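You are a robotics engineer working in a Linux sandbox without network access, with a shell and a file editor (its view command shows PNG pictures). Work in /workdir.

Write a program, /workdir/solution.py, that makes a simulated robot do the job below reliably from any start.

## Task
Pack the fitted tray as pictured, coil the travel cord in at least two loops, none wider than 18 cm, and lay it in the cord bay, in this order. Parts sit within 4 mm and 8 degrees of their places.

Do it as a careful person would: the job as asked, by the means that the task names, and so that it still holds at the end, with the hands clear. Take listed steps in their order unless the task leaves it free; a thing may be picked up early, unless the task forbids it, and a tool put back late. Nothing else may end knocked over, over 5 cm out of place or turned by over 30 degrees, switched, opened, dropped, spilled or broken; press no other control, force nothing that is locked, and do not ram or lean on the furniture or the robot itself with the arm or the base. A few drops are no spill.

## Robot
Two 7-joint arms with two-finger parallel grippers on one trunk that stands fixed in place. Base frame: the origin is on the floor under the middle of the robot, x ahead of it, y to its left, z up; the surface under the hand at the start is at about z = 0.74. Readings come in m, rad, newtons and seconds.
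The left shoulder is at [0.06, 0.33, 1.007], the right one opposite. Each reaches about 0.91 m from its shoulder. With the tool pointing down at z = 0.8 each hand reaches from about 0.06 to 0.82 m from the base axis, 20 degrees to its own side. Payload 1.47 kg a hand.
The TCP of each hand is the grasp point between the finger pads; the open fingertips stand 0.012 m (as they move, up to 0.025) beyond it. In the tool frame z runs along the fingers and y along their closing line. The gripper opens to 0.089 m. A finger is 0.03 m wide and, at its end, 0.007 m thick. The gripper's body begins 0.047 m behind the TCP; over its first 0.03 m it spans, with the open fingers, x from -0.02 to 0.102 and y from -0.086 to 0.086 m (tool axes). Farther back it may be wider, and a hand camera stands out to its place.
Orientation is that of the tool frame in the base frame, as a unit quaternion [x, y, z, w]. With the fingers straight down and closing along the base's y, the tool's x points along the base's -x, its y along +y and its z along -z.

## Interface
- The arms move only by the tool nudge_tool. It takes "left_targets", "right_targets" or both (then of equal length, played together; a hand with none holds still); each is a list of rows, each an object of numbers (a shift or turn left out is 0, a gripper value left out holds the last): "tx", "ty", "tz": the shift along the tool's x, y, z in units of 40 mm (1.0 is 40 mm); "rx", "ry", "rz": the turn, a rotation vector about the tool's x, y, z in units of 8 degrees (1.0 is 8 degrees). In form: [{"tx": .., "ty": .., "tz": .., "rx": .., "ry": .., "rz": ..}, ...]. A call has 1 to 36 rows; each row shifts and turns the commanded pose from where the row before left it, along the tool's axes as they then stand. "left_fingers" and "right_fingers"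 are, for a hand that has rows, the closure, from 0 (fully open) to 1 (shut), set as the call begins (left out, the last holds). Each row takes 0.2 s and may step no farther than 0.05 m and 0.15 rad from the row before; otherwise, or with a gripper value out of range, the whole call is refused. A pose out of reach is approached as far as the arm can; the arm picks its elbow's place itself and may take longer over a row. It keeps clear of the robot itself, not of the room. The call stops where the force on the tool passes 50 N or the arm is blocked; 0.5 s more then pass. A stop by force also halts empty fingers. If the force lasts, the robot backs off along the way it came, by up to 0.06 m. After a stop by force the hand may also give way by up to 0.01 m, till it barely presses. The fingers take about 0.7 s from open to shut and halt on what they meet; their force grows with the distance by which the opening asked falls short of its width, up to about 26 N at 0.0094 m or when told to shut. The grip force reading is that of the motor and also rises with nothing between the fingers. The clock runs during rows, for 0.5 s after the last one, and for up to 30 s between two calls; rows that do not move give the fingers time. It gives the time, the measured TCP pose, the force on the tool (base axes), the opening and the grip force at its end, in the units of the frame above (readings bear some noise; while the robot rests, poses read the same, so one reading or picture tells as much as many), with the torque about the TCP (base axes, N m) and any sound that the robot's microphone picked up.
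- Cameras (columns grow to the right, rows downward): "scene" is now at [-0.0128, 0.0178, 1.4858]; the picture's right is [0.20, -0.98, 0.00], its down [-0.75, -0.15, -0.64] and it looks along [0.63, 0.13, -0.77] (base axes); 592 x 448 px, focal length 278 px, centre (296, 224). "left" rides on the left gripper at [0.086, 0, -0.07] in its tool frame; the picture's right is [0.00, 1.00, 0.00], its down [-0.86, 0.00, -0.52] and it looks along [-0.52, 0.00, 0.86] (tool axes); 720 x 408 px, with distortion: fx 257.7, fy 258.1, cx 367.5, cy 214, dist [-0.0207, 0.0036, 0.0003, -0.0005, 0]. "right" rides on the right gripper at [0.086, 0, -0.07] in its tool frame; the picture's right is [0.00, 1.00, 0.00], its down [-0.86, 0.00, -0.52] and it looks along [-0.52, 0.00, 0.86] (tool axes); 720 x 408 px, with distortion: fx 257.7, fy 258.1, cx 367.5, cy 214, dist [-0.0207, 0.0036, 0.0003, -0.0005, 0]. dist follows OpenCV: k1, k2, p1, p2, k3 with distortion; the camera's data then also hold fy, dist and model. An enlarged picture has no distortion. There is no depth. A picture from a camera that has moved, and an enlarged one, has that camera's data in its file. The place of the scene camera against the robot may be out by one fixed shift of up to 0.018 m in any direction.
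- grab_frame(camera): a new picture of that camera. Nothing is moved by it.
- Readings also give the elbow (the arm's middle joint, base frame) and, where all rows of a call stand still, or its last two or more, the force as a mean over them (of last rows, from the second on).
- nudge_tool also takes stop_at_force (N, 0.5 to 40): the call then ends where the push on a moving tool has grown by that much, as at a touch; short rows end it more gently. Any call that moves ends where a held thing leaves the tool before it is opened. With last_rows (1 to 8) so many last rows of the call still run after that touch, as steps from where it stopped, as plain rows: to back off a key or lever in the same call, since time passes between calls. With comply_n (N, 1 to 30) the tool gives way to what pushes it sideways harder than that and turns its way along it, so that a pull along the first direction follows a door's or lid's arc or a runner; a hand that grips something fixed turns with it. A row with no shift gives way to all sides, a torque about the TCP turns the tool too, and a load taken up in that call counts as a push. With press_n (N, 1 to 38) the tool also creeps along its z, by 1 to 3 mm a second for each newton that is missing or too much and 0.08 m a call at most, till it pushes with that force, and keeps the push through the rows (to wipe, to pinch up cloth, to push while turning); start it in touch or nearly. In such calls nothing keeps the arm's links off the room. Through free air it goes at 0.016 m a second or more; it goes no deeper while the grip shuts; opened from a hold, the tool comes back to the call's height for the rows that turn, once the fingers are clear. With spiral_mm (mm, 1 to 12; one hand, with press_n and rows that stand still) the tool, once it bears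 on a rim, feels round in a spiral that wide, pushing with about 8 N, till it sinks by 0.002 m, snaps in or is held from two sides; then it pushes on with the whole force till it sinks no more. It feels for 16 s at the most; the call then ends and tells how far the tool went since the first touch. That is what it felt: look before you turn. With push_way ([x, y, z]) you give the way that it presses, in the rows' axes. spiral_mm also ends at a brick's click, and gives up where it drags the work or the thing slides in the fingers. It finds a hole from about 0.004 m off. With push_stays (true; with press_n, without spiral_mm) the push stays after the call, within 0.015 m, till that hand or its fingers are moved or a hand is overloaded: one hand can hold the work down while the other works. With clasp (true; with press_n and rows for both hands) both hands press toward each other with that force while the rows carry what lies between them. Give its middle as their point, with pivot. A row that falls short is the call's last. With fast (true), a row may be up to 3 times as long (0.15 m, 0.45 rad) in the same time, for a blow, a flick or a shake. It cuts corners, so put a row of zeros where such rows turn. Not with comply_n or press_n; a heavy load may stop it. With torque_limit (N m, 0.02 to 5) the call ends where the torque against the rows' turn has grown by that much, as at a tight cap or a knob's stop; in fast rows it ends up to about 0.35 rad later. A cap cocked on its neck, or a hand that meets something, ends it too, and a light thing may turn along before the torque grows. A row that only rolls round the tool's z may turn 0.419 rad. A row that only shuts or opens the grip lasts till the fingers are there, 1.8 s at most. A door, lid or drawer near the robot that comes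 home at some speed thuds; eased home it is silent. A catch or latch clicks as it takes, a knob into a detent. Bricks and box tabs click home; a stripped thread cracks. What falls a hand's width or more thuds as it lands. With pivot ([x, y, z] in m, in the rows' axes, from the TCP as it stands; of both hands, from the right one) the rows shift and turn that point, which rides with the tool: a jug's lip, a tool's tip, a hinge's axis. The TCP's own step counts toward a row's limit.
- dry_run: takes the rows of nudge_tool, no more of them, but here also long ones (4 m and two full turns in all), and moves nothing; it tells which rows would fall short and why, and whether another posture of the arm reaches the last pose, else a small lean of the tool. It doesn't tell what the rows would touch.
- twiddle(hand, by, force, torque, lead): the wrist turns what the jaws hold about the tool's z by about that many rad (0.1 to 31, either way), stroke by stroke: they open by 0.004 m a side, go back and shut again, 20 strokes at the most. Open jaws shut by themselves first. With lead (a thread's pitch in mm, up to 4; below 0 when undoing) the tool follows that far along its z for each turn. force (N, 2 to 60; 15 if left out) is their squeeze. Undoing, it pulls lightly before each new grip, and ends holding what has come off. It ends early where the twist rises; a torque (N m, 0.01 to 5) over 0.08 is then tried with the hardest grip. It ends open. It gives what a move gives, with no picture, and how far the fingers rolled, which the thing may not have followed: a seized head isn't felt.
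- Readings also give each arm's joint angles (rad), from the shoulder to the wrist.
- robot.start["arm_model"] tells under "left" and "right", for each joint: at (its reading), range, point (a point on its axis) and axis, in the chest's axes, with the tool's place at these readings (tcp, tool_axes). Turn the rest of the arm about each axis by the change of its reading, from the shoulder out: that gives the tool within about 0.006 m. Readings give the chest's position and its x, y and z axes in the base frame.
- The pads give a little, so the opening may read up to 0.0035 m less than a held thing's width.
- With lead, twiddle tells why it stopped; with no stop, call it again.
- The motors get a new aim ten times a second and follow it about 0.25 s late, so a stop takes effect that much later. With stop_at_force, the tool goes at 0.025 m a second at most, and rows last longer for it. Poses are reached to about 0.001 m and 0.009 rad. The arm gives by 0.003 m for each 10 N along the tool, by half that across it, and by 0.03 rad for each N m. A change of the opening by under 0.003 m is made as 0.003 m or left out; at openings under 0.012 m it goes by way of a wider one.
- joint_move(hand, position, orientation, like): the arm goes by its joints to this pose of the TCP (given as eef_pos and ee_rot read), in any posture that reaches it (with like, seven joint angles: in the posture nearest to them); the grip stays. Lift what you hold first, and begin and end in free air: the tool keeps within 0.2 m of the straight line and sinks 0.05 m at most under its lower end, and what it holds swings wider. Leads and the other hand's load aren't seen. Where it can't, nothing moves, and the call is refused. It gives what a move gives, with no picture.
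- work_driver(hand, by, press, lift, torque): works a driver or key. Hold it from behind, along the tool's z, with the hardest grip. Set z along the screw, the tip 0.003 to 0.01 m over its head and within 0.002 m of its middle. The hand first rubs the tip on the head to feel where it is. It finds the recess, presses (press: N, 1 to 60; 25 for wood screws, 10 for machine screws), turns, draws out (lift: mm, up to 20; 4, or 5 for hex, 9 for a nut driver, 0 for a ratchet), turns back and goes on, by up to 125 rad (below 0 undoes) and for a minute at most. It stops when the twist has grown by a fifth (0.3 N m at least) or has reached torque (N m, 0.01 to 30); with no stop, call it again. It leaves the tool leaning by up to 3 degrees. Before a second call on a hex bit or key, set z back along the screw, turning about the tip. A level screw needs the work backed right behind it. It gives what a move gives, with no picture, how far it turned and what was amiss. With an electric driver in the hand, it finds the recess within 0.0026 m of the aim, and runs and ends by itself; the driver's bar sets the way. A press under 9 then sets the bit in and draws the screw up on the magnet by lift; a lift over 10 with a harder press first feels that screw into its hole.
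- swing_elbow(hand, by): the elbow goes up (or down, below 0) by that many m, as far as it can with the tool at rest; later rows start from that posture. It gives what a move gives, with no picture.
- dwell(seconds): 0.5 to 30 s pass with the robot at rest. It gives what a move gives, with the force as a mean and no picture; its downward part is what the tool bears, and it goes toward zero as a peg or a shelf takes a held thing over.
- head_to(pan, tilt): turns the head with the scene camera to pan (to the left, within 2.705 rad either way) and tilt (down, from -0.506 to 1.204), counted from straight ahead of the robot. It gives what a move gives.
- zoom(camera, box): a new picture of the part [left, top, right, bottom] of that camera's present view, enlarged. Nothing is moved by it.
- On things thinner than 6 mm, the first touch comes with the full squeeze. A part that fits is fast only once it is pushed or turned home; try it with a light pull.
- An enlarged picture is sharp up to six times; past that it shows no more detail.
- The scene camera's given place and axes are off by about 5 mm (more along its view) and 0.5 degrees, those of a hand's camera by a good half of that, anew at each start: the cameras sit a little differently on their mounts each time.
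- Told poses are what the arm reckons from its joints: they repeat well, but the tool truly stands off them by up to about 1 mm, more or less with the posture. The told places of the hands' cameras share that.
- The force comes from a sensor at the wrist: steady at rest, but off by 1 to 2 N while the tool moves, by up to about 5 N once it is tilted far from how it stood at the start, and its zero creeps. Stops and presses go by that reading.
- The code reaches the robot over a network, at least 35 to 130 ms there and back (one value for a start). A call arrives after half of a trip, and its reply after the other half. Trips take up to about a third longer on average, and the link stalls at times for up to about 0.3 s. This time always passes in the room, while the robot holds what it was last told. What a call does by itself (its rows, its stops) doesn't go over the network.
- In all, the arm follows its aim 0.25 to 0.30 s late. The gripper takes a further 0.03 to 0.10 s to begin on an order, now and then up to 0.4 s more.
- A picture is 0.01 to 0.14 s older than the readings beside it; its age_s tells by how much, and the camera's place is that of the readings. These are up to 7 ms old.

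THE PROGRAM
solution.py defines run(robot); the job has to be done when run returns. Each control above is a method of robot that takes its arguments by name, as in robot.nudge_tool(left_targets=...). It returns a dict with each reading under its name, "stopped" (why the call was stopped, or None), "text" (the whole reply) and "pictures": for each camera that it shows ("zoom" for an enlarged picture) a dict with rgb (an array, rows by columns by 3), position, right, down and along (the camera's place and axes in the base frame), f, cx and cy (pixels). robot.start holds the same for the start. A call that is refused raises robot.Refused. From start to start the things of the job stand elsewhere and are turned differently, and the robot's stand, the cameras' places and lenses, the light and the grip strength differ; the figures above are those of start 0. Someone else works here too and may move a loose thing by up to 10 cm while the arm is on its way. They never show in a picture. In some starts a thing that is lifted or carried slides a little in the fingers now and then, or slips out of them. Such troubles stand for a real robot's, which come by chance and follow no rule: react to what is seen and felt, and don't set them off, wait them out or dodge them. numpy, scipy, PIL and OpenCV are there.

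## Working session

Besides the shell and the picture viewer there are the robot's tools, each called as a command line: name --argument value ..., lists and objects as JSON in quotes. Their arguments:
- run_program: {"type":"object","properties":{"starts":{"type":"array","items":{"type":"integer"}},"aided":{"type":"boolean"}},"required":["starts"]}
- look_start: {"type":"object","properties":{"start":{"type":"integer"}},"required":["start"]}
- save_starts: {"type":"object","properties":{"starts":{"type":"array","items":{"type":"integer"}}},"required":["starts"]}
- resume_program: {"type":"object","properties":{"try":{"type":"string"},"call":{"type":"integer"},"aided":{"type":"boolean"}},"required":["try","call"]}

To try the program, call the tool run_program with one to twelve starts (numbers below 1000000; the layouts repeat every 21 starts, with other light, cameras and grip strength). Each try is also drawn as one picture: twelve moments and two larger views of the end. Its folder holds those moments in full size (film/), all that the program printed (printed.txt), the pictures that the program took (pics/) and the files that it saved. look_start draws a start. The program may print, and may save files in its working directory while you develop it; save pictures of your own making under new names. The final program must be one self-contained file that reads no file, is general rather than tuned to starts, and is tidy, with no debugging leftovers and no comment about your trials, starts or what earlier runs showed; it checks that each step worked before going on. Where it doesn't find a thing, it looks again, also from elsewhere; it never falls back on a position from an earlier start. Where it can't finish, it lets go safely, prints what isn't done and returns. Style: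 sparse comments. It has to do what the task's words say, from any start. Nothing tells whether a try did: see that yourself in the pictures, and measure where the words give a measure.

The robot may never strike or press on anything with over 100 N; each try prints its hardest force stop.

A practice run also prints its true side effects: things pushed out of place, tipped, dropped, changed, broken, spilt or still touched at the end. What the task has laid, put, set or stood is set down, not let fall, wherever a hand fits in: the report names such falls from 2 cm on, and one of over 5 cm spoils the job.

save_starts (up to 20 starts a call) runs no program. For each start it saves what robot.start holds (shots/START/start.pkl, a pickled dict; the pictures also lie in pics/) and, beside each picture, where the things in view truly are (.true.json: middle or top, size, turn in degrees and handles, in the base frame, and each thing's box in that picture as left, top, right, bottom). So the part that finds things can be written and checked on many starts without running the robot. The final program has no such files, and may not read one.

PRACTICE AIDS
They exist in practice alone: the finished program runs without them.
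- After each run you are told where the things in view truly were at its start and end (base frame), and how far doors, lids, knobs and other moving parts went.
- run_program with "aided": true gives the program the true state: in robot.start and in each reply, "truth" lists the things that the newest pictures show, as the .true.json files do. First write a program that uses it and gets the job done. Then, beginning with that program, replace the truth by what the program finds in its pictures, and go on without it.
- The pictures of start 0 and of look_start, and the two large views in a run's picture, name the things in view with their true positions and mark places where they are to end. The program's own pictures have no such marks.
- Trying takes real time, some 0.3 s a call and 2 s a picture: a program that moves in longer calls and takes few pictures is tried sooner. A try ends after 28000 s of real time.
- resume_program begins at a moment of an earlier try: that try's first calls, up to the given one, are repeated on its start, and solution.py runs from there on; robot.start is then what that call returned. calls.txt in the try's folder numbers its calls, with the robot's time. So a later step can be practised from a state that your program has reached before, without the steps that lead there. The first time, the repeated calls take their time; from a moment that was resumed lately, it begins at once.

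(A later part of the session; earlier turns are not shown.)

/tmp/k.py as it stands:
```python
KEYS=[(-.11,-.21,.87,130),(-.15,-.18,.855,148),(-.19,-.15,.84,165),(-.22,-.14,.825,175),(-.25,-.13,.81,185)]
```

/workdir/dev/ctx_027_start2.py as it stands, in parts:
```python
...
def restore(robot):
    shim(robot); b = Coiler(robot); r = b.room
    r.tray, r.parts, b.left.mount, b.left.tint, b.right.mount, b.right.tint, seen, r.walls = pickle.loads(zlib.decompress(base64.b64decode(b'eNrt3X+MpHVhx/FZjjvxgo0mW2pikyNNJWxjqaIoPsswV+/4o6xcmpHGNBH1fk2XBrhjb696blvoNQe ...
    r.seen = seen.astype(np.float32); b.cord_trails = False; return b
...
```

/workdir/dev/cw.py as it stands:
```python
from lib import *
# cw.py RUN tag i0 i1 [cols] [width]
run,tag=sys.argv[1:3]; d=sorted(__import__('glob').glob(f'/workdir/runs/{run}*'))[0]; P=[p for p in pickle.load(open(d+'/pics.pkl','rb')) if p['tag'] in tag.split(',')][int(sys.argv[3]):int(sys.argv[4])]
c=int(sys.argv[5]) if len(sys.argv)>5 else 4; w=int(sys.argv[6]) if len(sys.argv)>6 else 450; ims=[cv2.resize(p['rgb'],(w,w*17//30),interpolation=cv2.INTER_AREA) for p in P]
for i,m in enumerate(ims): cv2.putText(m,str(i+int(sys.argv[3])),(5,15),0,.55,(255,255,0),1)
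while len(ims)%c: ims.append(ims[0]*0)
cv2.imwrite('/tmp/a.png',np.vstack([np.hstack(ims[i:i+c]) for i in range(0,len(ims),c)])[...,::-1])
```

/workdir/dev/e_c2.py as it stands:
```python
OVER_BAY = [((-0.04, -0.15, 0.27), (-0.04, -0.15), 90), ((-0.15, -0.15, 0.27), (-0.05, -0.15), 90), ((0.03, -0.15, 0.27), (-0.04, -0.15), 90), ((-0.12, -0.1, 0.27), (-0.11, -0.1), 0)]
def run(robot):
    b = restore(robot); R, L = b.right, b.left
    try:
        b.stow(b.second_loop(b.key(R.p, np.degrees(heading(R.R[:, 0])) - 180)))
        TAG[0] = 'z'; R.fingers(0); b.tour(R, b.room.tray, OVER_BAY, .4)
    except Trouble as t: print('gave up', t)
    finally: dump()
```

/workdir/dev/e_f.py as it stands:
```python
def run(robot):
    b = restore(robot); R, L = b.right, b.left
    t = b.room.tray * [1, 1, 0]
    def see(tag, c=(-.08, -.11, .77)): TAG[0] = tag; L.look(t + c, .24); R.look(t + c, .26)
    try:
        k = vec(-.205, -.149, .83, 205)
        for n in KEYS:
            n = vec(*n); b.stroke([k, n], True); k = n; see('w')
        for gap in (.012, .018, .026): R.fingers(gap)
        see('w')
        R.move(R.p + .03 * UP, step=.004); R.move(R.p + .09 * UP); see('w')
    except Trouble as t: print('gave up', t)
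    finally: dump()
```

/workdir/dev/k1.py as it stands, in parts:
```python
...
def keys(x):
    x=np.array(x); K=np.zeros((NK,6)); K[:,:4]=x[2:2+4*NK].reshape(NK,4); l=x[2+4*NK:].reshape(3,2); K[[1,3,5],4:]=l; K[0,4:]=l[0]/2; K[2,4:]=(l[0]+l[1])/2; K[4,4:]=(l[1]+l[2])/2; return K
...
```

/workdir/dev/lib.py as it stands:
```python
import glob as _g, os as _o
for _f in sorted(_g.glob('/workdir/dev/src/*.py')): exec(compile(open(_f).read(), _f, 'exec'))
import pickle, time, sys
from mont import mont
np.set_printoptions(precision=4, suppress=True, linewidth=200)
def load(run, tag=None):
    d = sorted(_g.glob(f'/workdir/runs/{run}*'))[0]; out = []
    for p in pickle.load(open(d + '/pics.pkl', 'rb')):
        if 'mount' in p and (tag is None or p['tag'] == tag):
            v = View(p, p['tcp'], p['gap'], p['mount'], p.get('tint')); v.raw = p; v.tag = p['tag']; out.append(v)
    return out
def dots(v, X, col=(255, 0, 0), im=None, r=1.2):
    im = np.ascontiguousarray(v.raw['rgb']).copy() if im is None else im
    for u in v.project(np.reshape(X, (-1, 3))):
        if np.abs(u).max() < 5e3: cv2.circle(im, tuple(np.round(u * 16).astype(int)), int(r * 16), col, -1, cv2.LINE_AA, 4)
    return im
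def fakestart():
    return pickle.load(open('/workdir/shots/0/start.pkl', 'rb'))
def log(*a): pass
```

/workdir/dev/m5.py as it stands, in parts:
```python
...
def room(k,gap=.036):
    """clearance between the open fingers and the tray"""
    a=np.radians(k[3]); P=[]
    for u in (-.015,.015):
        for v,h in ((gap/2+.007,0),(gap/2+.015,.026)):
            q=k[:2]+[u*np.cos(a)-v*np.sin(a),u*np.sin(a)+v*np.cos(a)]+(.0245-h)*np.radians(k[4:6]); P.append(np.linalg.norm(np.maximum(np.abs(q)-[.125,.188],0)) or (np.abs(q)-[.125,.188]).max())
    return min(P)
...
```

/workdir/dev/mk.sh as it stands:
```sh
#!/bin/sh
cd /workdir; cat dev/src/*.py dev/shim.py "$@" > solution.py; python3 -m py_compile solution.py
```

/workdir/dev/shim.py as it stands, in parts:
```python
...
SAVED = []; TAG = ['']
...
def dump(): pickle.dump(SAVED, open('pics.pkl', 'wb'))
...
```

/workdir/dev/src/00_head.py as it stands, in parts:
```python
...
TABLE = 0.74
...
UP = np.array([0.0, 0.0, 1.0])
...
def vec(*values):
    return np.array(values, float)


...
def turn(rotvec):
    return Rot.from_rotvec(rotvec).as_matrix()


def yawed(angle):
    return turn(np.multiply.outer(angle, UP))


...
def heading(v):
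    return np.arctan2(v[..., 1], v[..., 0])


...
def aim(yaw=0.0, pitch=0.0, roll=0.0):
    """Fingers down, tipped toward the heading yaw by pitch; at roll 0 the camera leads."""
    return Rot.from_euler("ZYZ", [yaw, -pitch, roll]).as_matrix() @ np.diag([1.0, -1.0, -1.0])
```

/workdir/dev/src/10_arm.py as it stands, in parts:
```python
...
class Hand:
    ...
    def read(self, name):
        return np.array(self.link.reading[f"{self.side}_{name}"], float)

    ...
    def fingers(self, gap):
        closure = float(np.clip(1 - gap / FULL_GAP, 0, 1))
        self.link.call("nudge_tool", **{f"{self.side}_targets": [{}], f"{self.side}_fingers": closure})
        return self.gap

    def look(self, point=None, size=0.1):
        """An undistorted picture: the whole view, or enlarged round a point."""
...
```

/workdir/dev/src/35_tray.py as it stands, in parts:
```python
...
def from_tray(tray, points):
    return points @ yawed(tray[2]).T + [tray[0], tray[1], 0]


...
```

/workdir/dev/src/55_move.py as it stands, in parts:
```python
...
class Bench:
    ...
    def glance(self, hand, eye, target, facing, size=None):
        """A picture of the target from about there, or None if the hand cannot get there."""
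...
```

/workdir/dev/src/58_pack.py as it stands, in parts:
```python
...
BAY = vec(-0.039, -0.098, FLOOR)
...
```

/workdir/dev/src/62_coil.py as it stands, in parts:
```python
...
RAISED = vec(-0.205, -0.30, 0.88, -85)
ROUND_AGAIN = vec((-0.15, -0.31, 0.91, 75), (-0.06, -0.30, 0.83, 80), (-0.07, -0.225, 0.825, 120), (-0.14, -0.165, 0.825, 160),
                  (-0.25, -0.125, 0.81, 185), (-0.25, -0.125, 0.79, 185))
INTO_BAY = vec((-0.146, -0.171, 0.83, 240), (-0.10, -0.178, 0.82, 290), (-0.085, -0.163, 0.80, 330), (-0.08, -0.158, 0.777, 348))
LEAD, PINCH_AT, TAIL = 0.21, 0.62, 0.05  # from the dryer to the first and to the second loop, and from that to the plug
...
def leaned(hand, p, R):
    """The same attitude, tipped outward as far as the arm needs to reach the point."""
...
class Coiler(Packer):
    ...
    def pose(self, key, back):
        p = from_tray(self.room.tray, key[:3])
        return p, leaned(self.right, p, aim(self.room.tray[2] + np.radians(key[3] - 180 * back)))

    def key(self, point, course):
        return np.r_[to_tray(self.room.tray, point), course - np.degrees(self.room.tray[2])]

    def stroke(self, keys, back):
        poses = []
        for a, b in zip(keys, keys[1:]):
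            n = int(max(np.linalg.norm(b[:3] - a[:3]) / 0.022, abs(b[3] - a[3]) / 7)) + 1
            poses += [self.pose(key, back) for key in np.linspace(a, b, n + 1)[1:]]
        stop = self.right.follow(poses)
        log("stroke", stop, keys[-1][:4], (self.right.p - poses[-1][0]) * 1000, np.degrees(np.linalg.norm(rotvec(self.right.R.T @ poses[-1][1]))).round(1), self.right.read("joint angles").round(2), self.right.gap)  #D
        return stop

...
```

View /tmp/a.png

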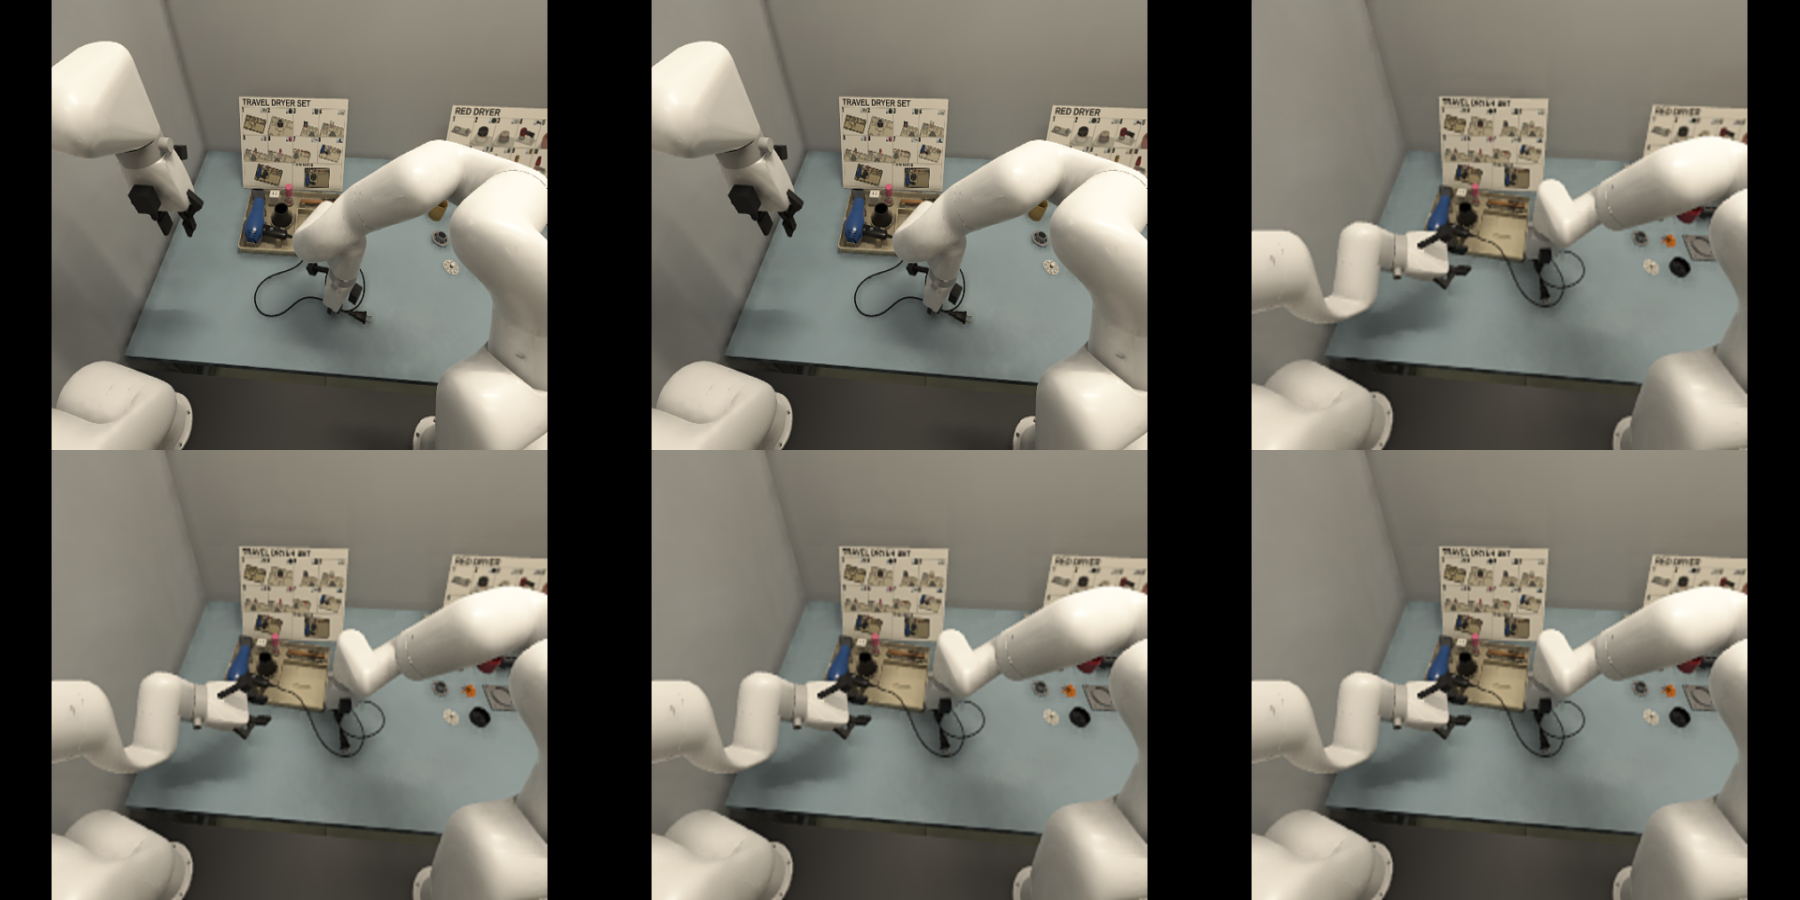

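```bash
cd /workdir; python3 - <<'EOF'
s=open('dev/src/62_coil.py').read()
a=s.index('ROUND_AGAIN = '); b=s.index('INTO_BAY')
s=s[:a]+'''ROUND_AGAIN = vec((-0.2, -0.35, 0.91, 75), (-0.125, -0.35, 0.83, 80), (-0.138, -0.276, 0.825, 112), (-0.176, -0.21, 0.825, 142),
                  (-0.22, -0.16, 0.82, 168), (-0.25, -0.125, 0.81, 185), (-0.25, -0.125, 0.79, 185))
'''+s[b:]
open('dev/src/62_coil.py','w').write(s)
EOF
sh dev/mk.sh dev/ctx_027_start2.py dev/e_c2.py
```

```text
(no output)
```

resume_program --try "038_start2" --call 333 --aided true

```text
start 2: the program ran to its end; ended at 681 s after 56 calls; force stops 0; side effects: none; picture: runs/043_start2/film.png
truly, at the start (base frame, m): blue travel dryer middle [0.731, 0.403, 0.761], turned -92.0 degrees; diffuser bowl middle [0.557, -0.265, 0.768], turned -88.0 degrees; styling nozzle middle [0.661, -0.195, 0.767], turned -99.0 degrees; plug adapter middle [0.889, -0.184, 0.76], turned 78.0 degrees; heat spray middle [0.707, -0.405, 0.775], turned -59.0 degrees; round brush middle [0.737, -0.246, 0.755], turned -88.0 degrees; heat spray cap middle [0.797, -0.196, 0.752], turned 58.0 degrees; travel cord middle [0.511, 0.208, 0.743]; cord bay top [0.586, -0.038, 0.745], turned -90.0 degrees; fitted tray middle [0.625, 0.06, 0.762], turned -90.0 degrees; filter cap middle [0.5, -0.58, 0.752], turned -90.0 degrees; lint filter middle [0.5, -0.49, 0.749], turned -90.0 degrees; fan rotor middle [0.6, -0.58, 0.753], turned -90.0 degrees; outlet grille middle [0.495, -0.9, 0.749], turned -90.0 degrees; motor carrier middle [0.6, -0.48, 0.752], turned -90.0 degrees
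truly, at the end (base frame, m): blue travel dryer middle [0.597, 0.147, 0.781], turned -88.0 degrees; diffuser bowl middle [0.635, 0.107, 0.773], turned -88.0 degrees; styling nozzle middle [0.716, 0.209, 0.772], turned -89.0 degrees; plug adapter middle [0.716, 0.144, 0.765], turned 90.0 degrees; heat spray middle [0.716, 0.087, 0.78], turned 16.0 degrees; round brush middle [0.712, -0.037, 0.761], turned -90.0 degrees; heat spray cap middle [0.716, 0.087, 0.809], turned 72.0 degrees; travel cord middle [0.554, -0.116, 0.774]; cord bay top [0.586, -0.039, 0.745], turned -90.0 degrees; travel dryer plug middle [0.59, -0.081, 0.76], turned 80.0 degrees; fitted tray middle [0.625, 0.059, 0.762], turned -90.0 degrees; packing leaflet middle [0.877, 0.083, 0.873], turned -89.0 degrees
```

```bash
cd /workdir; grep -v "^stroke None" runs/043*/log.txt | cut -c1-170; python3 dev/cw.py 043 w,z 1 13 4 450
```

```text
lower [-202.9  -91.2  785.   185. ] [[79, -5, 40], [51, -11, 32], [21, -9, 35]] #2
lower [-226.6  -77.4  777.   185. ] [[7, -2, 36], [-23, 1, 39], [-52, 0, 33]] #4
touch 0.7403 #6
pinch 0.0043 27.8 #6
lead [22.9  0.2 14.1] #8
```

View /tmp/a.png

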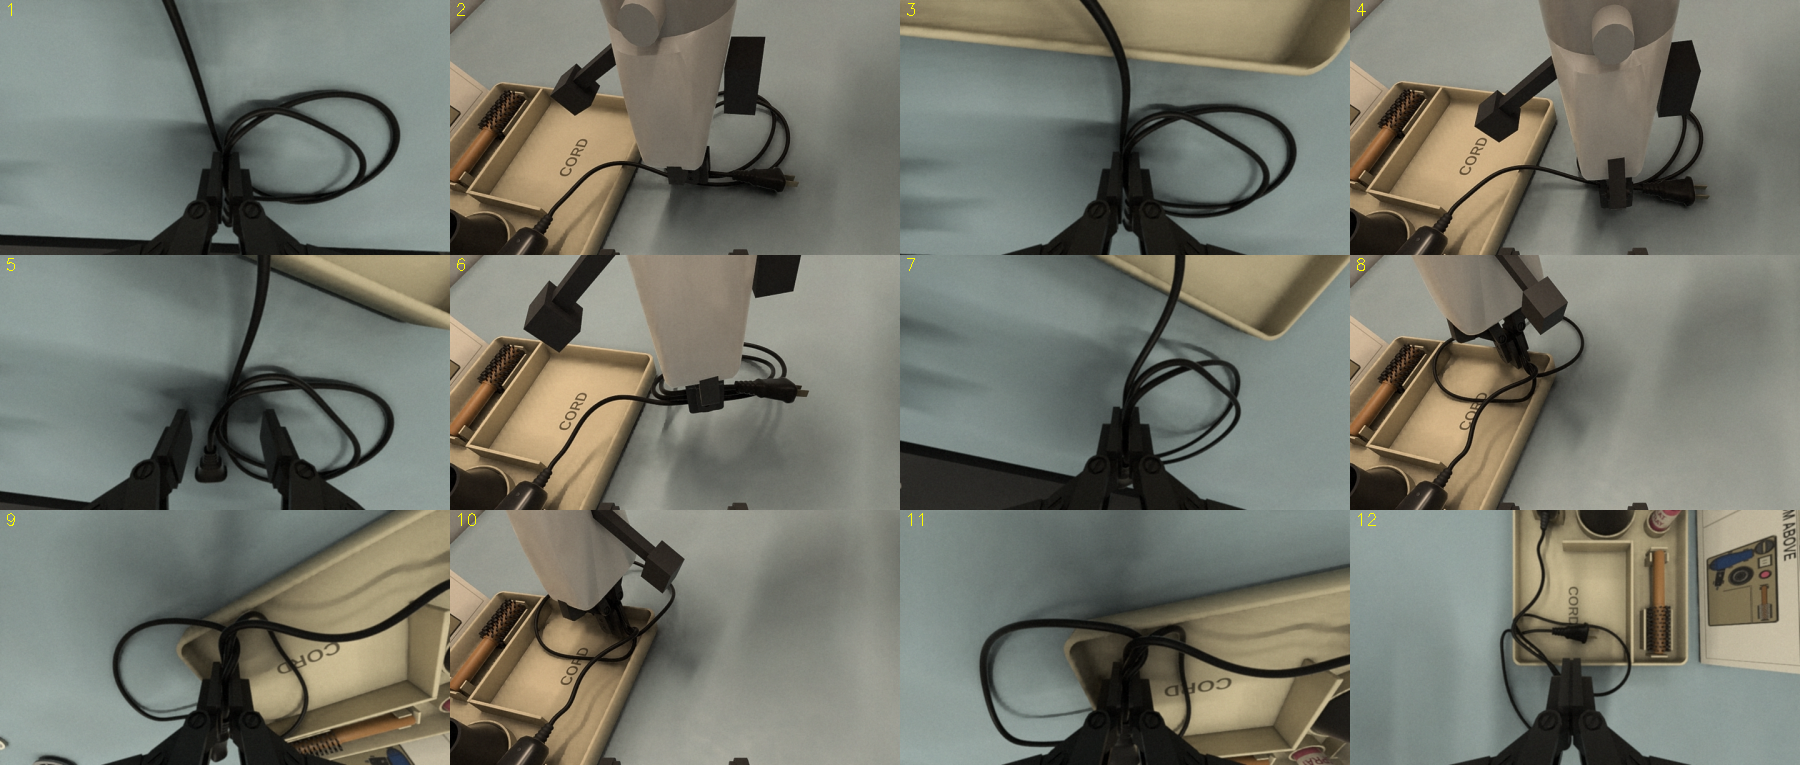

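```bash
cd /workdir; python3 - <<'EOF'
s=open('dev/src/62_coil.py').read()
s=s.replace('''        p = from_tray(self.room.tray, key[:3])
        return p, leaned(self.right, p, aim(self.room.tray[2] + np.radians(key[3] - 180 * back)))''','''        p, course, bank = from_tray(self.room.tray, key[:3]), self.room.tray[2] + np.radians(key[3]), np.radians(key[4:].sum())
        R = leaned(self.right, p, turn(bank * yawed(course)[:, 0]) @ aim(course - np.pi * back))
        return p - 0.022 * (R[:, 2] + UP), R''')
s=s.replace('''        poses = []
        for a, b in zip(keys, keys[1:]):''','''        keys, poses = [np.r_[key, 0][:5] for key in keys], []
        for a, b in zip(keys, keys[1:]):''').replace("abs(b[3] - a[3]) / 7)","np.linalg.norm(b[3:] - a[3:]) / 7)")
open('dev/src/62_coil.py','w').write(s)
s=open('dev/e_f.py').read().replace("k = vec(-.205, -.149, .83, 205)","k = b.key(R.p, np.degrees(heading(R.R[:, 0])) + 180)")
open('dev/e_f.py','w').write(s)
EOF
sed -n '350,390p' runs/043*/calls.txt | awk '{printf "%s:%s ", $1, $4}'
echo "KEYS=[(-.21,-.11,.80,200,15),(-.165,-.16,.82,208,35),(-.135,-.172,.835,245,40),(-.105,-.175,.83,280,30),(-.088,-.167,.805,320,0),(-.08,-.158,.777,348,0)]" > /tmp/k.py; sh dev/mk.sh dev/ctx_027_start2.py dev/e_f.py /tmp/k.py
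```

```text
350:zoom 351:zoom 352:nudge_tool 353:nudge_tool 354:nudge_tool 355:nudge_tool 356:nudge_tool 357:zoom 358:zoom 359:nudge_tool 360:nudge_tool 361:nudge_tool 362:nudge_tool 363:nudge_tool 364:nudge_tool 365:nudge_tool 366:nudge_tool 367:zoom 368:zoom 369:nudge_tool 370:zoom 371:zoom 372:nudge_tool 373:zoom 374:zoom 375:nudge_tool 376:nudge_tool 377:nudge_tool 378:nudge_tool 379:nudge_tool 380:nudge_tool 381:joint_move 382:joint_move 383:zoom 384:joint_move 385:zoom 386:joint_move 387:zoom 388:joint_move 389:zoom 
```

resume_program --try "043_start2" --call 365 --aided true

```text
start 2: the program ran to its end; ended at 668 s after 27 calls; force stops 0; side effects: none; picture: runs/044_start2/film.png
truly, at the start (base frame, m): blue travel dryer middle [0.731, 0.403, 0.761], turned -92.0 degrees; diffuser bowl middle [0.557, -0.265, 0.768], turned -88.0 degrees; styling nozzle middle [0.661, -0.195, 0.767], turned -99.0 degrees; plug adapter middle [0.889, -0.184, 0.76], turned 78.0 degrees; heat spray middle [0.707, -0.405, 0.775], turned -59.0 degrees; round brush middle [0.737, -0.246, 0.755], turned -88.0 degrees; heat spray cap middle [0.797, -0.196, 0.752], turned 58.0 degrees; travel cord middle [0.511, 0.208, 0.743]; cord bay top [0.586, -0.038, 0.745], turned -90.0 degrees; fitted tray middle [0.625, 0.06, 0.762], turned -90.0 degrees; filter cap middle [0.5, -0.58, 0.752], turned -90.0 degrees; lint filter middle [0.5, -0.49, 0.749], turned -90.0 degrees; fan rotor middle [0.6, -0.58, 0.753], turned -90.0 degrees; outlet grille middle [0.495, -0.9, 0.749], turned -90.0 degrees; motor carrier middle [0.6, -0.48, 0.752], turned -90.0 degrees
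truly, at the end (base frame, m): blue travel dryer middle [0.595, 0.15, 0.781], turned -91.0 degrees; diffuser bowl middle [0.636, 0.107, 0.773], turned -88.0 degrees; styling nozzle middle [0.716, 0.209, 0.772], turned -89.0 degrees; plug adapter middle [0.716, 0.144, 0.765], turned 90.0 degrees; heat spray middle [0.716, 0.087, 0.78], turned 16.0 degrees; round brush middle [0.712, -0.037, 0.761], turned -90.0 degrees; heat spray cap middle [0.716, 0.087, 0.809], turned 72.0 degrees; travel cord middle [0.58, -0.044, 0.772]; cord bay top [0.586, -0.039, 0.745], turned -90.0 degrees; travel dryer plug middle [0.607, -0.109, 0.757], turned -91.0 degrees; fitted tray middle [0.625, 0.059, 0.762], turned -90.0 degrees; packing leaflet middle [0.877, 0.083, 0.873], turned -89.0 degrees; motor carrier middle [0.6, -0.48, 0.752], turned -90.0 degrees; lint filter middle [0.5, -0.49, 0.749], turned -90.0 degrees; mica sleeve middle [0.7, -0.49, 0.771], turned -90.0 degrees
```

```bash
cd /workdir; cut -c1-170 runs/044*/log.txt; python3 dev/cw.py 044 w,z 0 16 4 450
```

```text
stroke None [ -0.2  -0.1   0.8 200. ] [-0.2131 -0.5259 -0.1504] 0.4 [ 0.5  0.3  0.3  2.2 -0.4  0.8  0.8] 0.0043 #0
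stroke None [ -0.2  -0.2   0.8 208. ] [1.1 0.7 0.7] 0.6 [ 0.6  0.4  0.2  2.1 -0.8  1.   0.8] 0.0043 #2
stroke None [ -0.1  -0.2   0.8 245. ] [-0.527  -0.5336 -0.853 ] 0.2 [ 0.5  0.2  0.2  2.4 -1.3  0.7  0.6] 0.0043 #4
stroke None [ -0.1  -0.2   0.8 280. ] [-0.3074  0.2619  0.2474] 0.3 [ 0.3  0.2  0.1  2.4 -1.2  0.1 -0.2] 0.0043 #6
stroke None [ -0.1  -0.2   0.8 320. ] [ 0.6569 -0.3405  0.    ] 0.3 [-0.2  0.5  0.6  2.  -0.4  0.8 -1.7] 0.0043 #8
stroke None [ -0.1  -0.2   0.8 348. ] [-0.1456  0.5618  0.4   ] 0.2 [-0.2  0.6  0.7  1.9 -0.6  0.8 -2.1] 0.0043 #10
```

View /tmp/a.png

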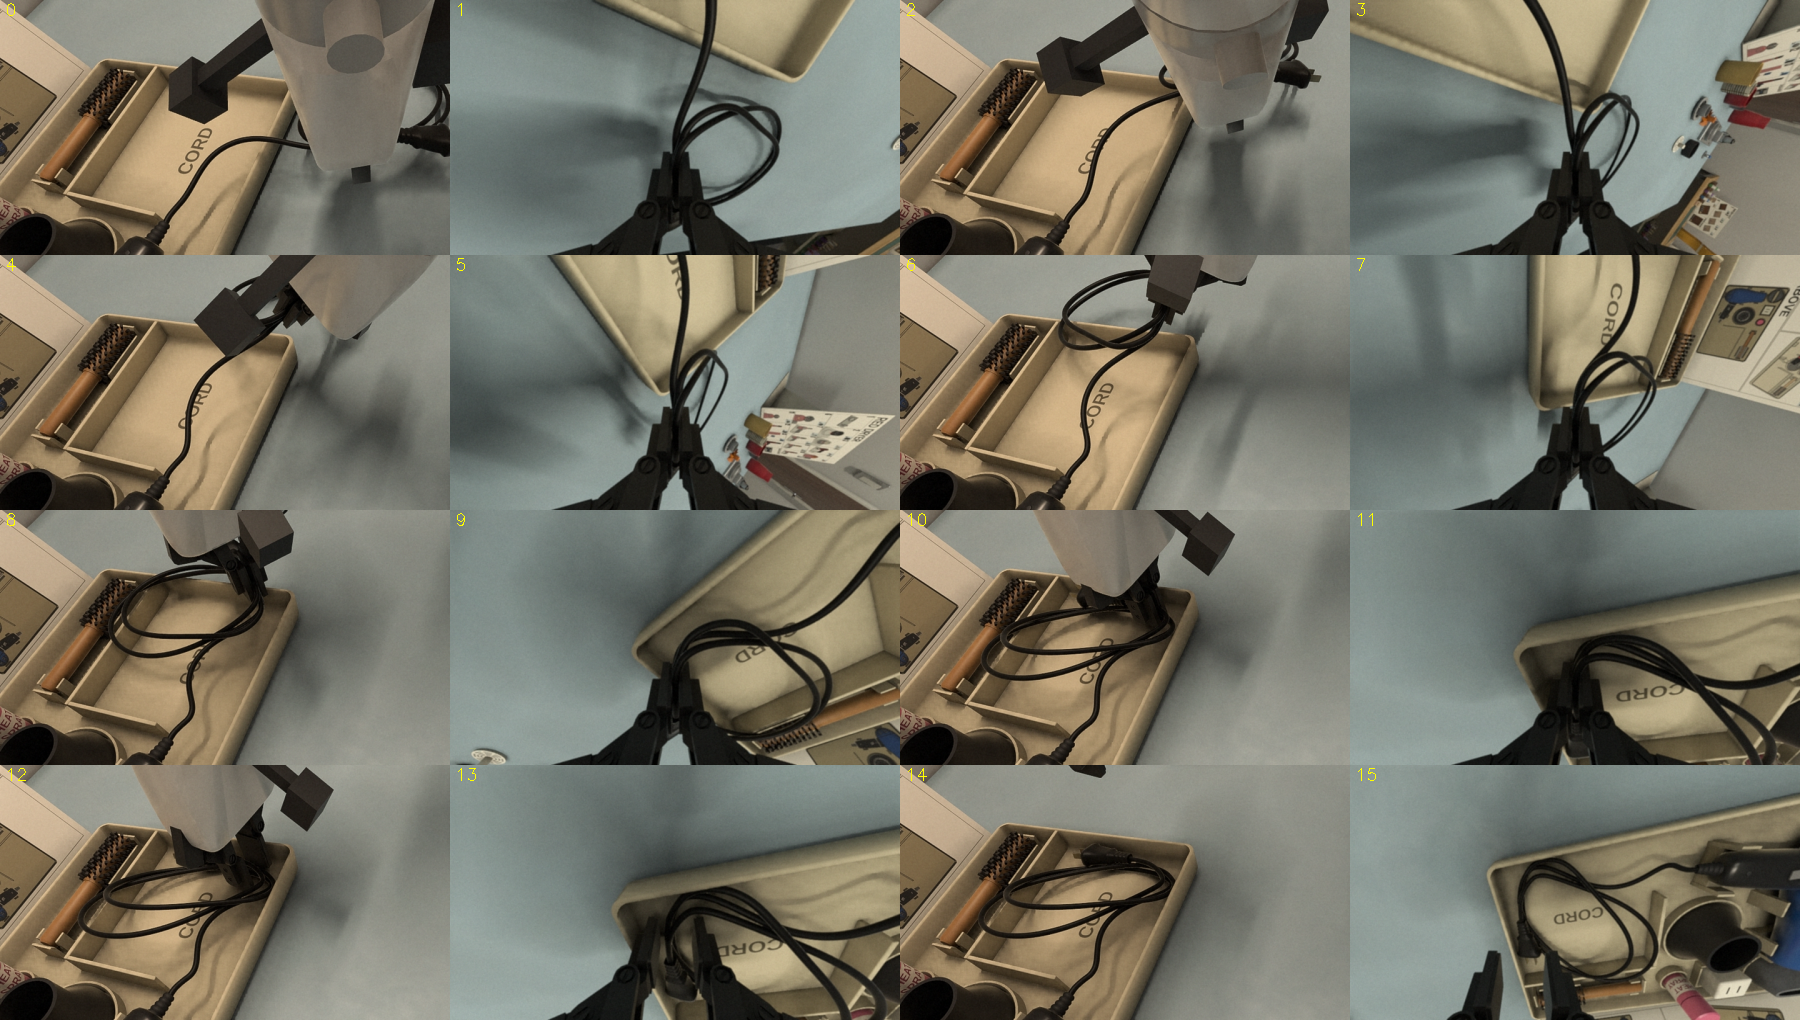

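```bash
cd /workdir; echo "KEYS=[(-.19,-.11,.86,205,30),(-.14,-.135,.875,245,30),(-.10,-.135,.885,290,10),(-.08,-.125,.885,335,0),(-.08,-.152,.83,345,0),(-.08,-.158,.777,348,0)]" > /tmp/k.py; sh dev/mk.sh dev/ctx_027_start2.py dev/e_f.py /tmp/k.py
```

```text
(no output)
```

resume_program --try "043_start2" --call 365 --aided true

```text
start 2: the program ran to its end; ended at 669 s after 27 calls; force stops 0; side effects: none; picture: runs/045_start2/film.png
truly, at the start (base frame, m): blue travel dryer middle [0.731, 0.403, 0.761], turned -92.0 degrees; diffuser bowl middle [0.557, -0.265, 0.768], turned -88.0 degrees; styling nozzle middle [0.661, -0.195, 0.767], turned -99.0 degrees; plug adapter middle [0.889, -0.184, 0.76], turned 78.0 degrees; heat spray middle [0.707, -0.405, 0.775], turned -59.0 degrees; round brush middle [0.737, -0.246, 0.755], turned -88.0 degrees; heat spray cap middle [0.797, -0.196, 0.752], turned 58.0 degrees; travel cord middle [0.511, 0.208, 0.743]; cord bay top [0.586, -0.038, 0.745], turned -90.0 degrees; fitted tray middle [0.625, 0.06, 0.762], turned -90.0 degrees; filter cap middle [0.5, -0.58, 0.752], turned -90.0 degrees; lint filter middle [0.5, -0.49, 0.749], turned -90.0 degrees; fan rotor middle [0.6, -0.58, 0.753], turned -90.0 degrees; outlet grille middle [0.495, -0.9, 0.749], turned -90.0 degrees; motor carrier middle [0.6, -0.48, 0.752], turned -90.0 degrees
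truly, at the end (base frame, m): blue travel dryer middle [0.597, 0.146, 0.781], turned -88.0 degrees; diffuser bowl middle [0.635, 0.106, 0.773], turned -88.0 degrees; styling nozzle middle [0.715, 0.208, 0.772], turned -89.0 degrees; plug adapter middle [0.716, 0.143, 0.765], turned 90.0 degrees; heat spray middle [0.716, 0.086, 0.78], turned 16.0 degrees; round brush middle [0.712, -0.038, 0.761], turned -90.0 degrees; heat spray cap middle [0.716, 0.086, 0.809], turned 72.0 degrees; travel cord middle [0.55, -0.098, 0.77]; cord bay top [0.586, -0.04, 0.745], turned -90.0 degrees; travel dryer plug middle [0.59, -0.076, 0.764], turned 0.0 degrees; fitted tray middle [0.625, 0.058, 0.762], turned -90.0 degrees; packing leaflet middle [0.877, 0.083, 0.873], turned -89.0 degrees; motor carrier middle [0.6, -0.48, 0.752], turned -90.0 degrees; lint filter middle [0.5, -0.49, 0.749], turned -90.0 degrees; mica sleeve middle [0.7, -0.49, 0.771], turned -90.0 degrees
```

```bash
cd /workdir; grep -v "^stroke None" runs/045*/log.txt | cut -c1-170; python3 dev/cw.py 045 w,z 0 16 4 450
```

```text
(no output)
```

View /tmp/a.png

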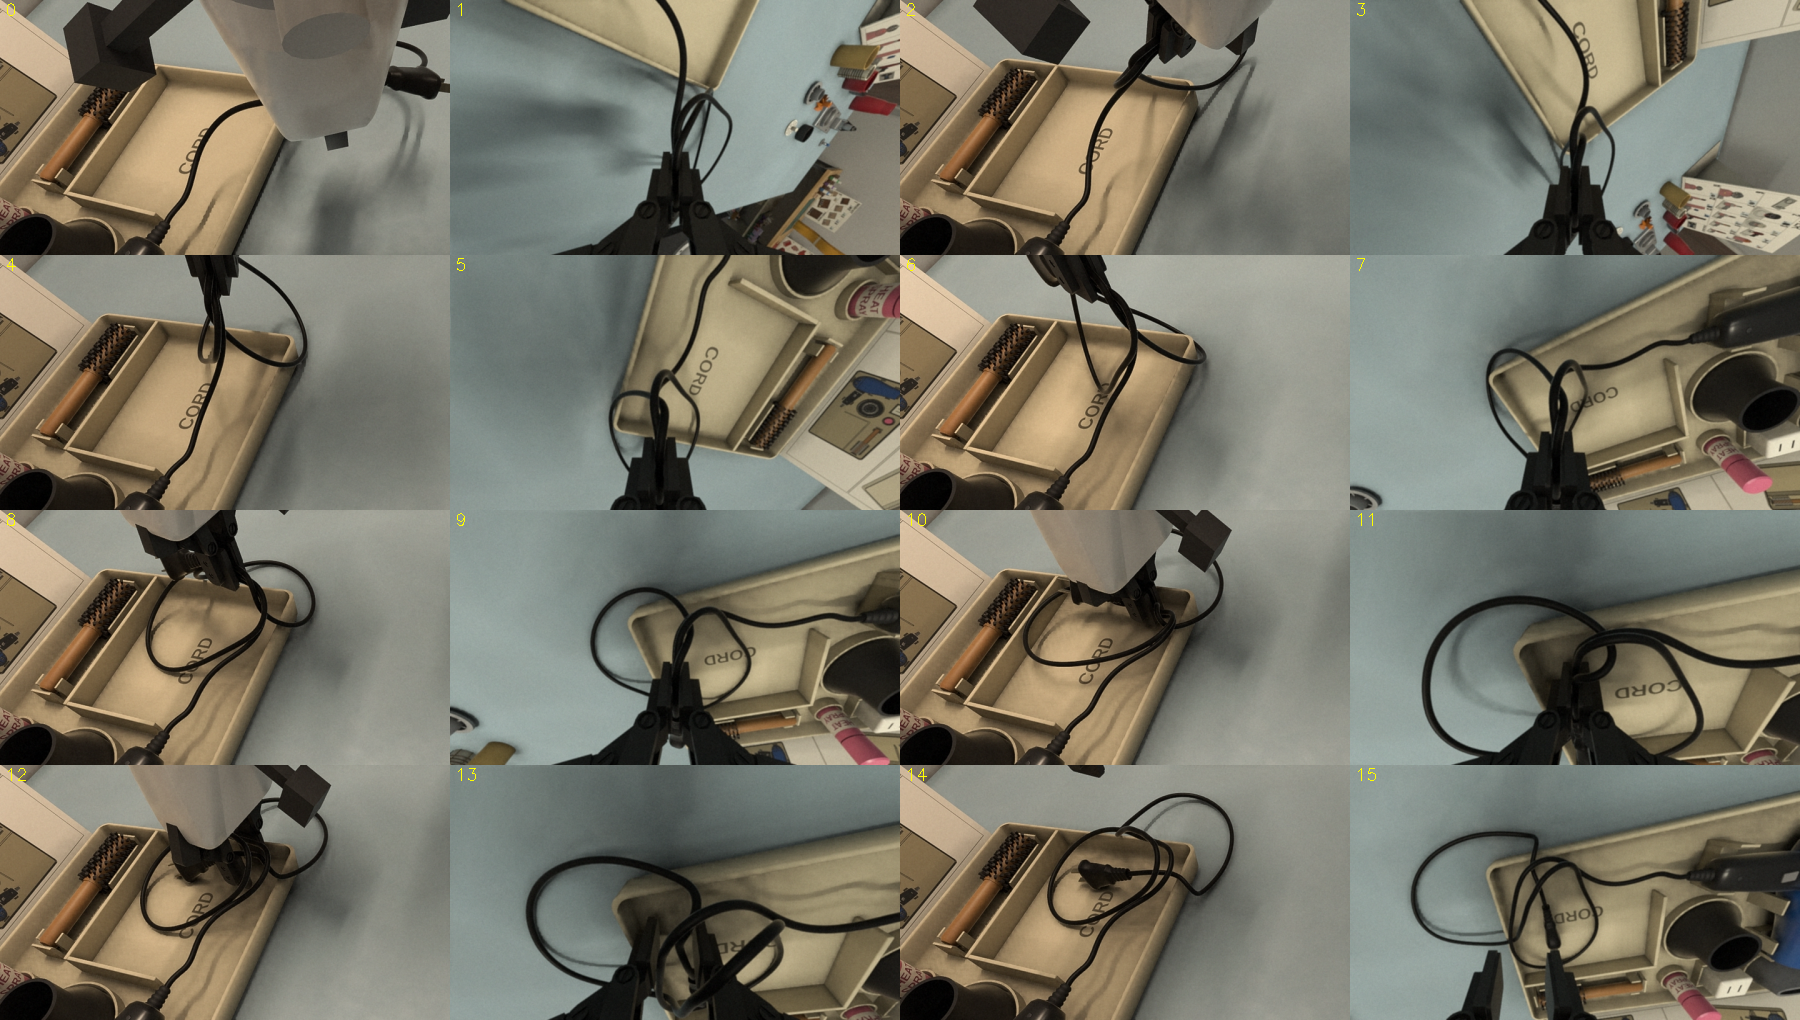

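```bash
cd /workdir; echo "KEYS=[(-.21,-.11,.80,200,15),(-.165,-.16,.82,208,30),(-.135,-.172,.83,245,30),(-.105,-.17,.83,285,10),(-.10,-.14,.865,300,0),(-.08,-.13,.865,340,0),(-.08,-.152,.82,346,0),(-.08,-.158,.777,348,0)]" > /tmp/k.py; sh dev/mk.sh dev/ctx_027_start2.py dev/e_f.py /tmp/k.py
```

```text
(no output)
```

resume_program --try "043_start2" --call 365 --aided true

```text
start 2: the program ran to its end; ended at 670 s after 33 calls; force stops 0; side effects: none; picture: runs/046_start2/film.png
truly, at the start (base frame, m): blue travel dryer middle [0.731, 0.403, 0.761], turned -92.0 degrees; diffuser bowl middle [0.557, -0.265, 0.768], turned -88.0 degrees; styling nozzle middle [0.661, -0.195, 0.767], turned -99.0 degrees; plug adapter middle [0.889, -0.184, 0.76], turned 78.0 degrees; heat spray middle [0.707, -0.405, 0.775], turned -59.0 degrees; round brush middle [0.737, -0.246, 0.755], turned -88.0 degrees; heat spray cap middle [0.797, -0.196, 0.752], turned 58.0 degrees; travel cord middle [0.511, 0.208, 0.743]; cord bay top [0.586, -0.038, 0.745], turned -90.0 degrees; fitted tray middle [0.625, 0.06, 0.762], turned -90.0 degrees; filter cap middle [0.5, -0.58, 0.752], turned -90.0 degrees; lint filter middle [0.5, -0.49, 0.749], turned -90.0 degrees; fan rotor middle [0.6, -0.58, 0.753], turned -90.0 degrees; outlet grille middle [0.495, -0.9, 0.749], turned -90.0 degrees; motor carrier middle [0.6, -0.48, 0.752], turned -90.0 degrees
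truly, at the end (base frame, m): blue travel dryer middle [0.597, 0.147, 0.781], turned -89.0 degrees; diffuser bowl middle [0.635, 0.106, 0.773], turned -88.0 degrees; styling nozzle middle [0.715, 0.208, 0.772], turned -89.0 degrees; plug adapter middle [0.716, 0.143, 0.765], turned 90.0 degrees; heat spray middle [0.716, 0.086, 0.78], turned 16.0 degrees; round brush middle [0.712, -0.038, 0.761], turned -90.0 degrees; heat spray cap middle [0.716, 0.086, 0.809], turned 72.0 degrees; travel cord middle [0.578, -0.037, 0.76]; cord bay top [0.586, -0.04, 0.745], turned -90.0 degrees; travel dryer plug middle [0.605, -0.108, 0.756], turned -95.0 degrees; fitted tray middle [0.625, 0.058, 0.762], turned -90.0 degrees; packing leaflet middle [0.877, 0.083, 0.873], turned -89.0 degrees; motor carrier middle [0.6, -0.48, 0.752], turned -90.0 degrees; lint filter middle [0.5, -0.49, 0.749], turned -90.0 degrees; mica sleeve middle [0.7, -0.49, 0.771], turned -90.0 degrees
```

```bash
cd /workdir; grep -v "^stroke None" runs/046*/log.txt | cut -c1-170; python3 dev/cw.py 046 w,z 4 20 4 450
```

```text
(no output)
```

View /tmp/a.png

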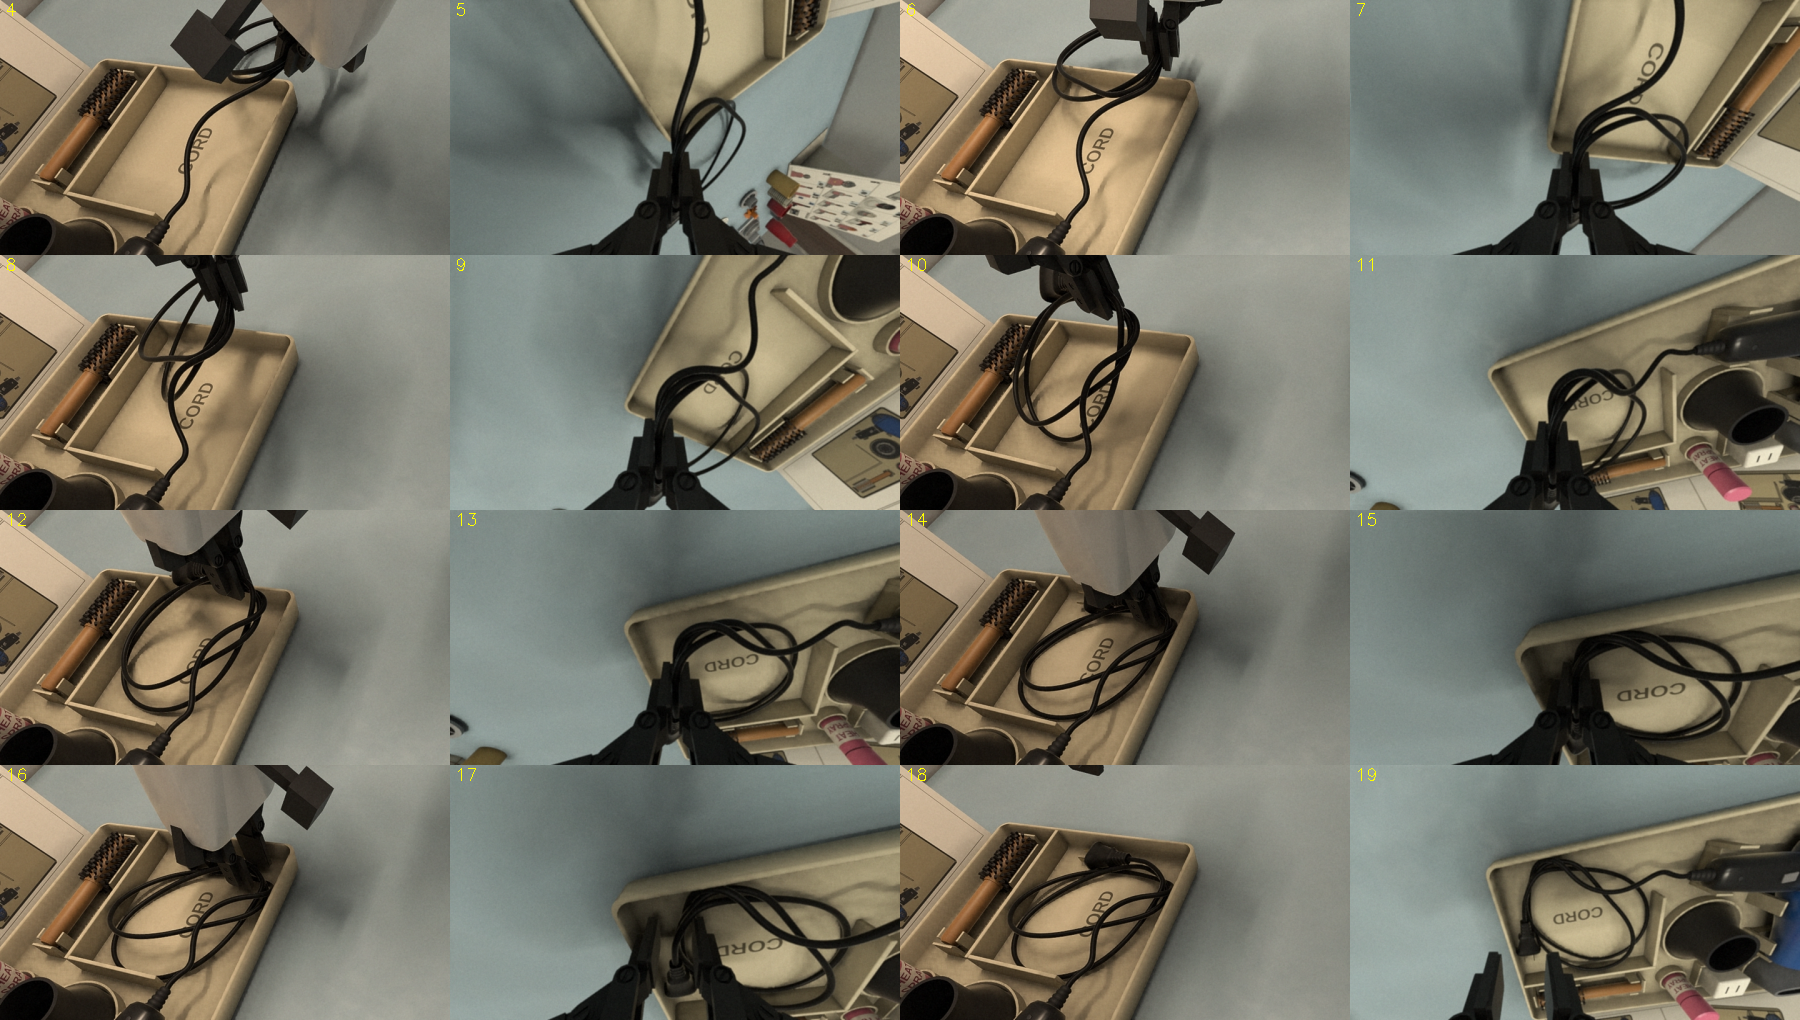

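```bash
cd /workdir; tail -1 runs/046*/calls.txt; cat > dev/e_g.py <<'EOF'
OVER_BAY = [((-0.04, -0.16, 0.27), (-0.04, -0.17), 90), ((-0.14, -0.15, 0.27), (-0.05, -0.17), 90), ((0.03, -0.15, 0.27), (-0.04, -0.17), 90), ((-0.07, -0.1, 0.27), (-0.12, -0.1), 0), ((-0.05, -0.04, 0.27), (-0.04, -0.03), -90)]
def run(robot):
    b = restore(robot); R, L = b.right, b.left
    try:
        R.fingers(0); TAG[0] = 'z'
        for e, t, f in OVER_BAY:
            c = vec(*b.room.tray[:2], TABLE); v = b.glance(R, c + e, c + [*t, 0], f); SAVED.pop(); R.look(from_tray(b.room.tray, BAY), .32)
    except Trouble as t: print('gave up', t)
    finally: dump()
EOF
sh dev/mk.sh dev/ctx_027_start2.py dev/e_g.py
```

```text
398 670.5 s zoom
```

resume_program --try "046_start2" --call 398 --aided true

```text
start 2: the program ran to its end; ended at 688 s after 17 calls; force stops 0; side effects: none; picture: runs/047_start2/film.png
truly, at the start (base frame, m): blue travel dryer middle [0.731, 0.403, 0.761], turned -92.0 degrees; diffuser bowl middle [0.557, -0.265, 0.768], turned -88.0 degrees; styling nozzle middle [0.661, -0.195, 0.767], turned -99.0 degrees; plug adapter middle [0.889, -0.184, 0.76], turned 78.0 degrees; heat spray middle [0.707, -0.405, 0.775], turned -59.0 degrees; round brush middle [0.737, -0.246, 0.755], turned -88.0 degrees; heat spray cap middle [0.797, -0.196, 0.752], turned 58.0 degrees; travel cord middle [0.511, 0.208, 0.743]; cord bay top [0.586, -0.038, 0.745], turned -90.0 degrees; fitted tray middle [0.625, 0.06, 0.762], turned -90.0 degrees; filter cap middle [0.5, -0.58, 0.752], turned -90.0 degrees; lint filter middle [0.5, -0.49, 0.749], turned -90.0 degrees; fan rotor middle [0.6, -0.58, 0.753], turned -90.0 degrees; outlet grille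 middle [0.495, -0.9, 0.749], turned -90.0 degrees; motor carrier middle [0.6, -0.48, 0.752], turned -90.0 degrees
truly, at the end (base frame, m): blue travel dryer middle [0.597, 0.147, 0.781], turned -89.0 degrees; diffuser bowl middle [0.635, 0.106, 0.773], turned -88.0 degrees; styling nozzle middle [0.715, 0.208, 0.772], turned -89.0 degrees; plug adapter middle [0.716, 0.143, 0.765], turned 90.0 degrees; heat spray middle [0.716, 0.086, 0.78], turned 16.0 degrees; round brush middle [0.712, -0.038, 0.761], turned -90.0 degrees; heat spray cap middle [0.716, 0.086, 0.809], turned 72.0 degrees; travel cord middle [0.578, -0.037, 0.76]; cord bay top [0.586, -0.04, 0.745], turned -90.0 degrees; fitted tray middle [0.625, 0.058, 0.762], turned -90.0 degrees; travel dryer plug middle [0.605, -0.108, 0.756], turned -95.0 degrees; packing leaflet middle [0.877, 0.083, 0.873], turned -89.0 degrees
```

```bash
cd /workdir; python3 dev/rect.py 047 z 0,1,2,3,4 .752 "(-.17,.13,-.25,.06)"
```

```text
(no output)
```

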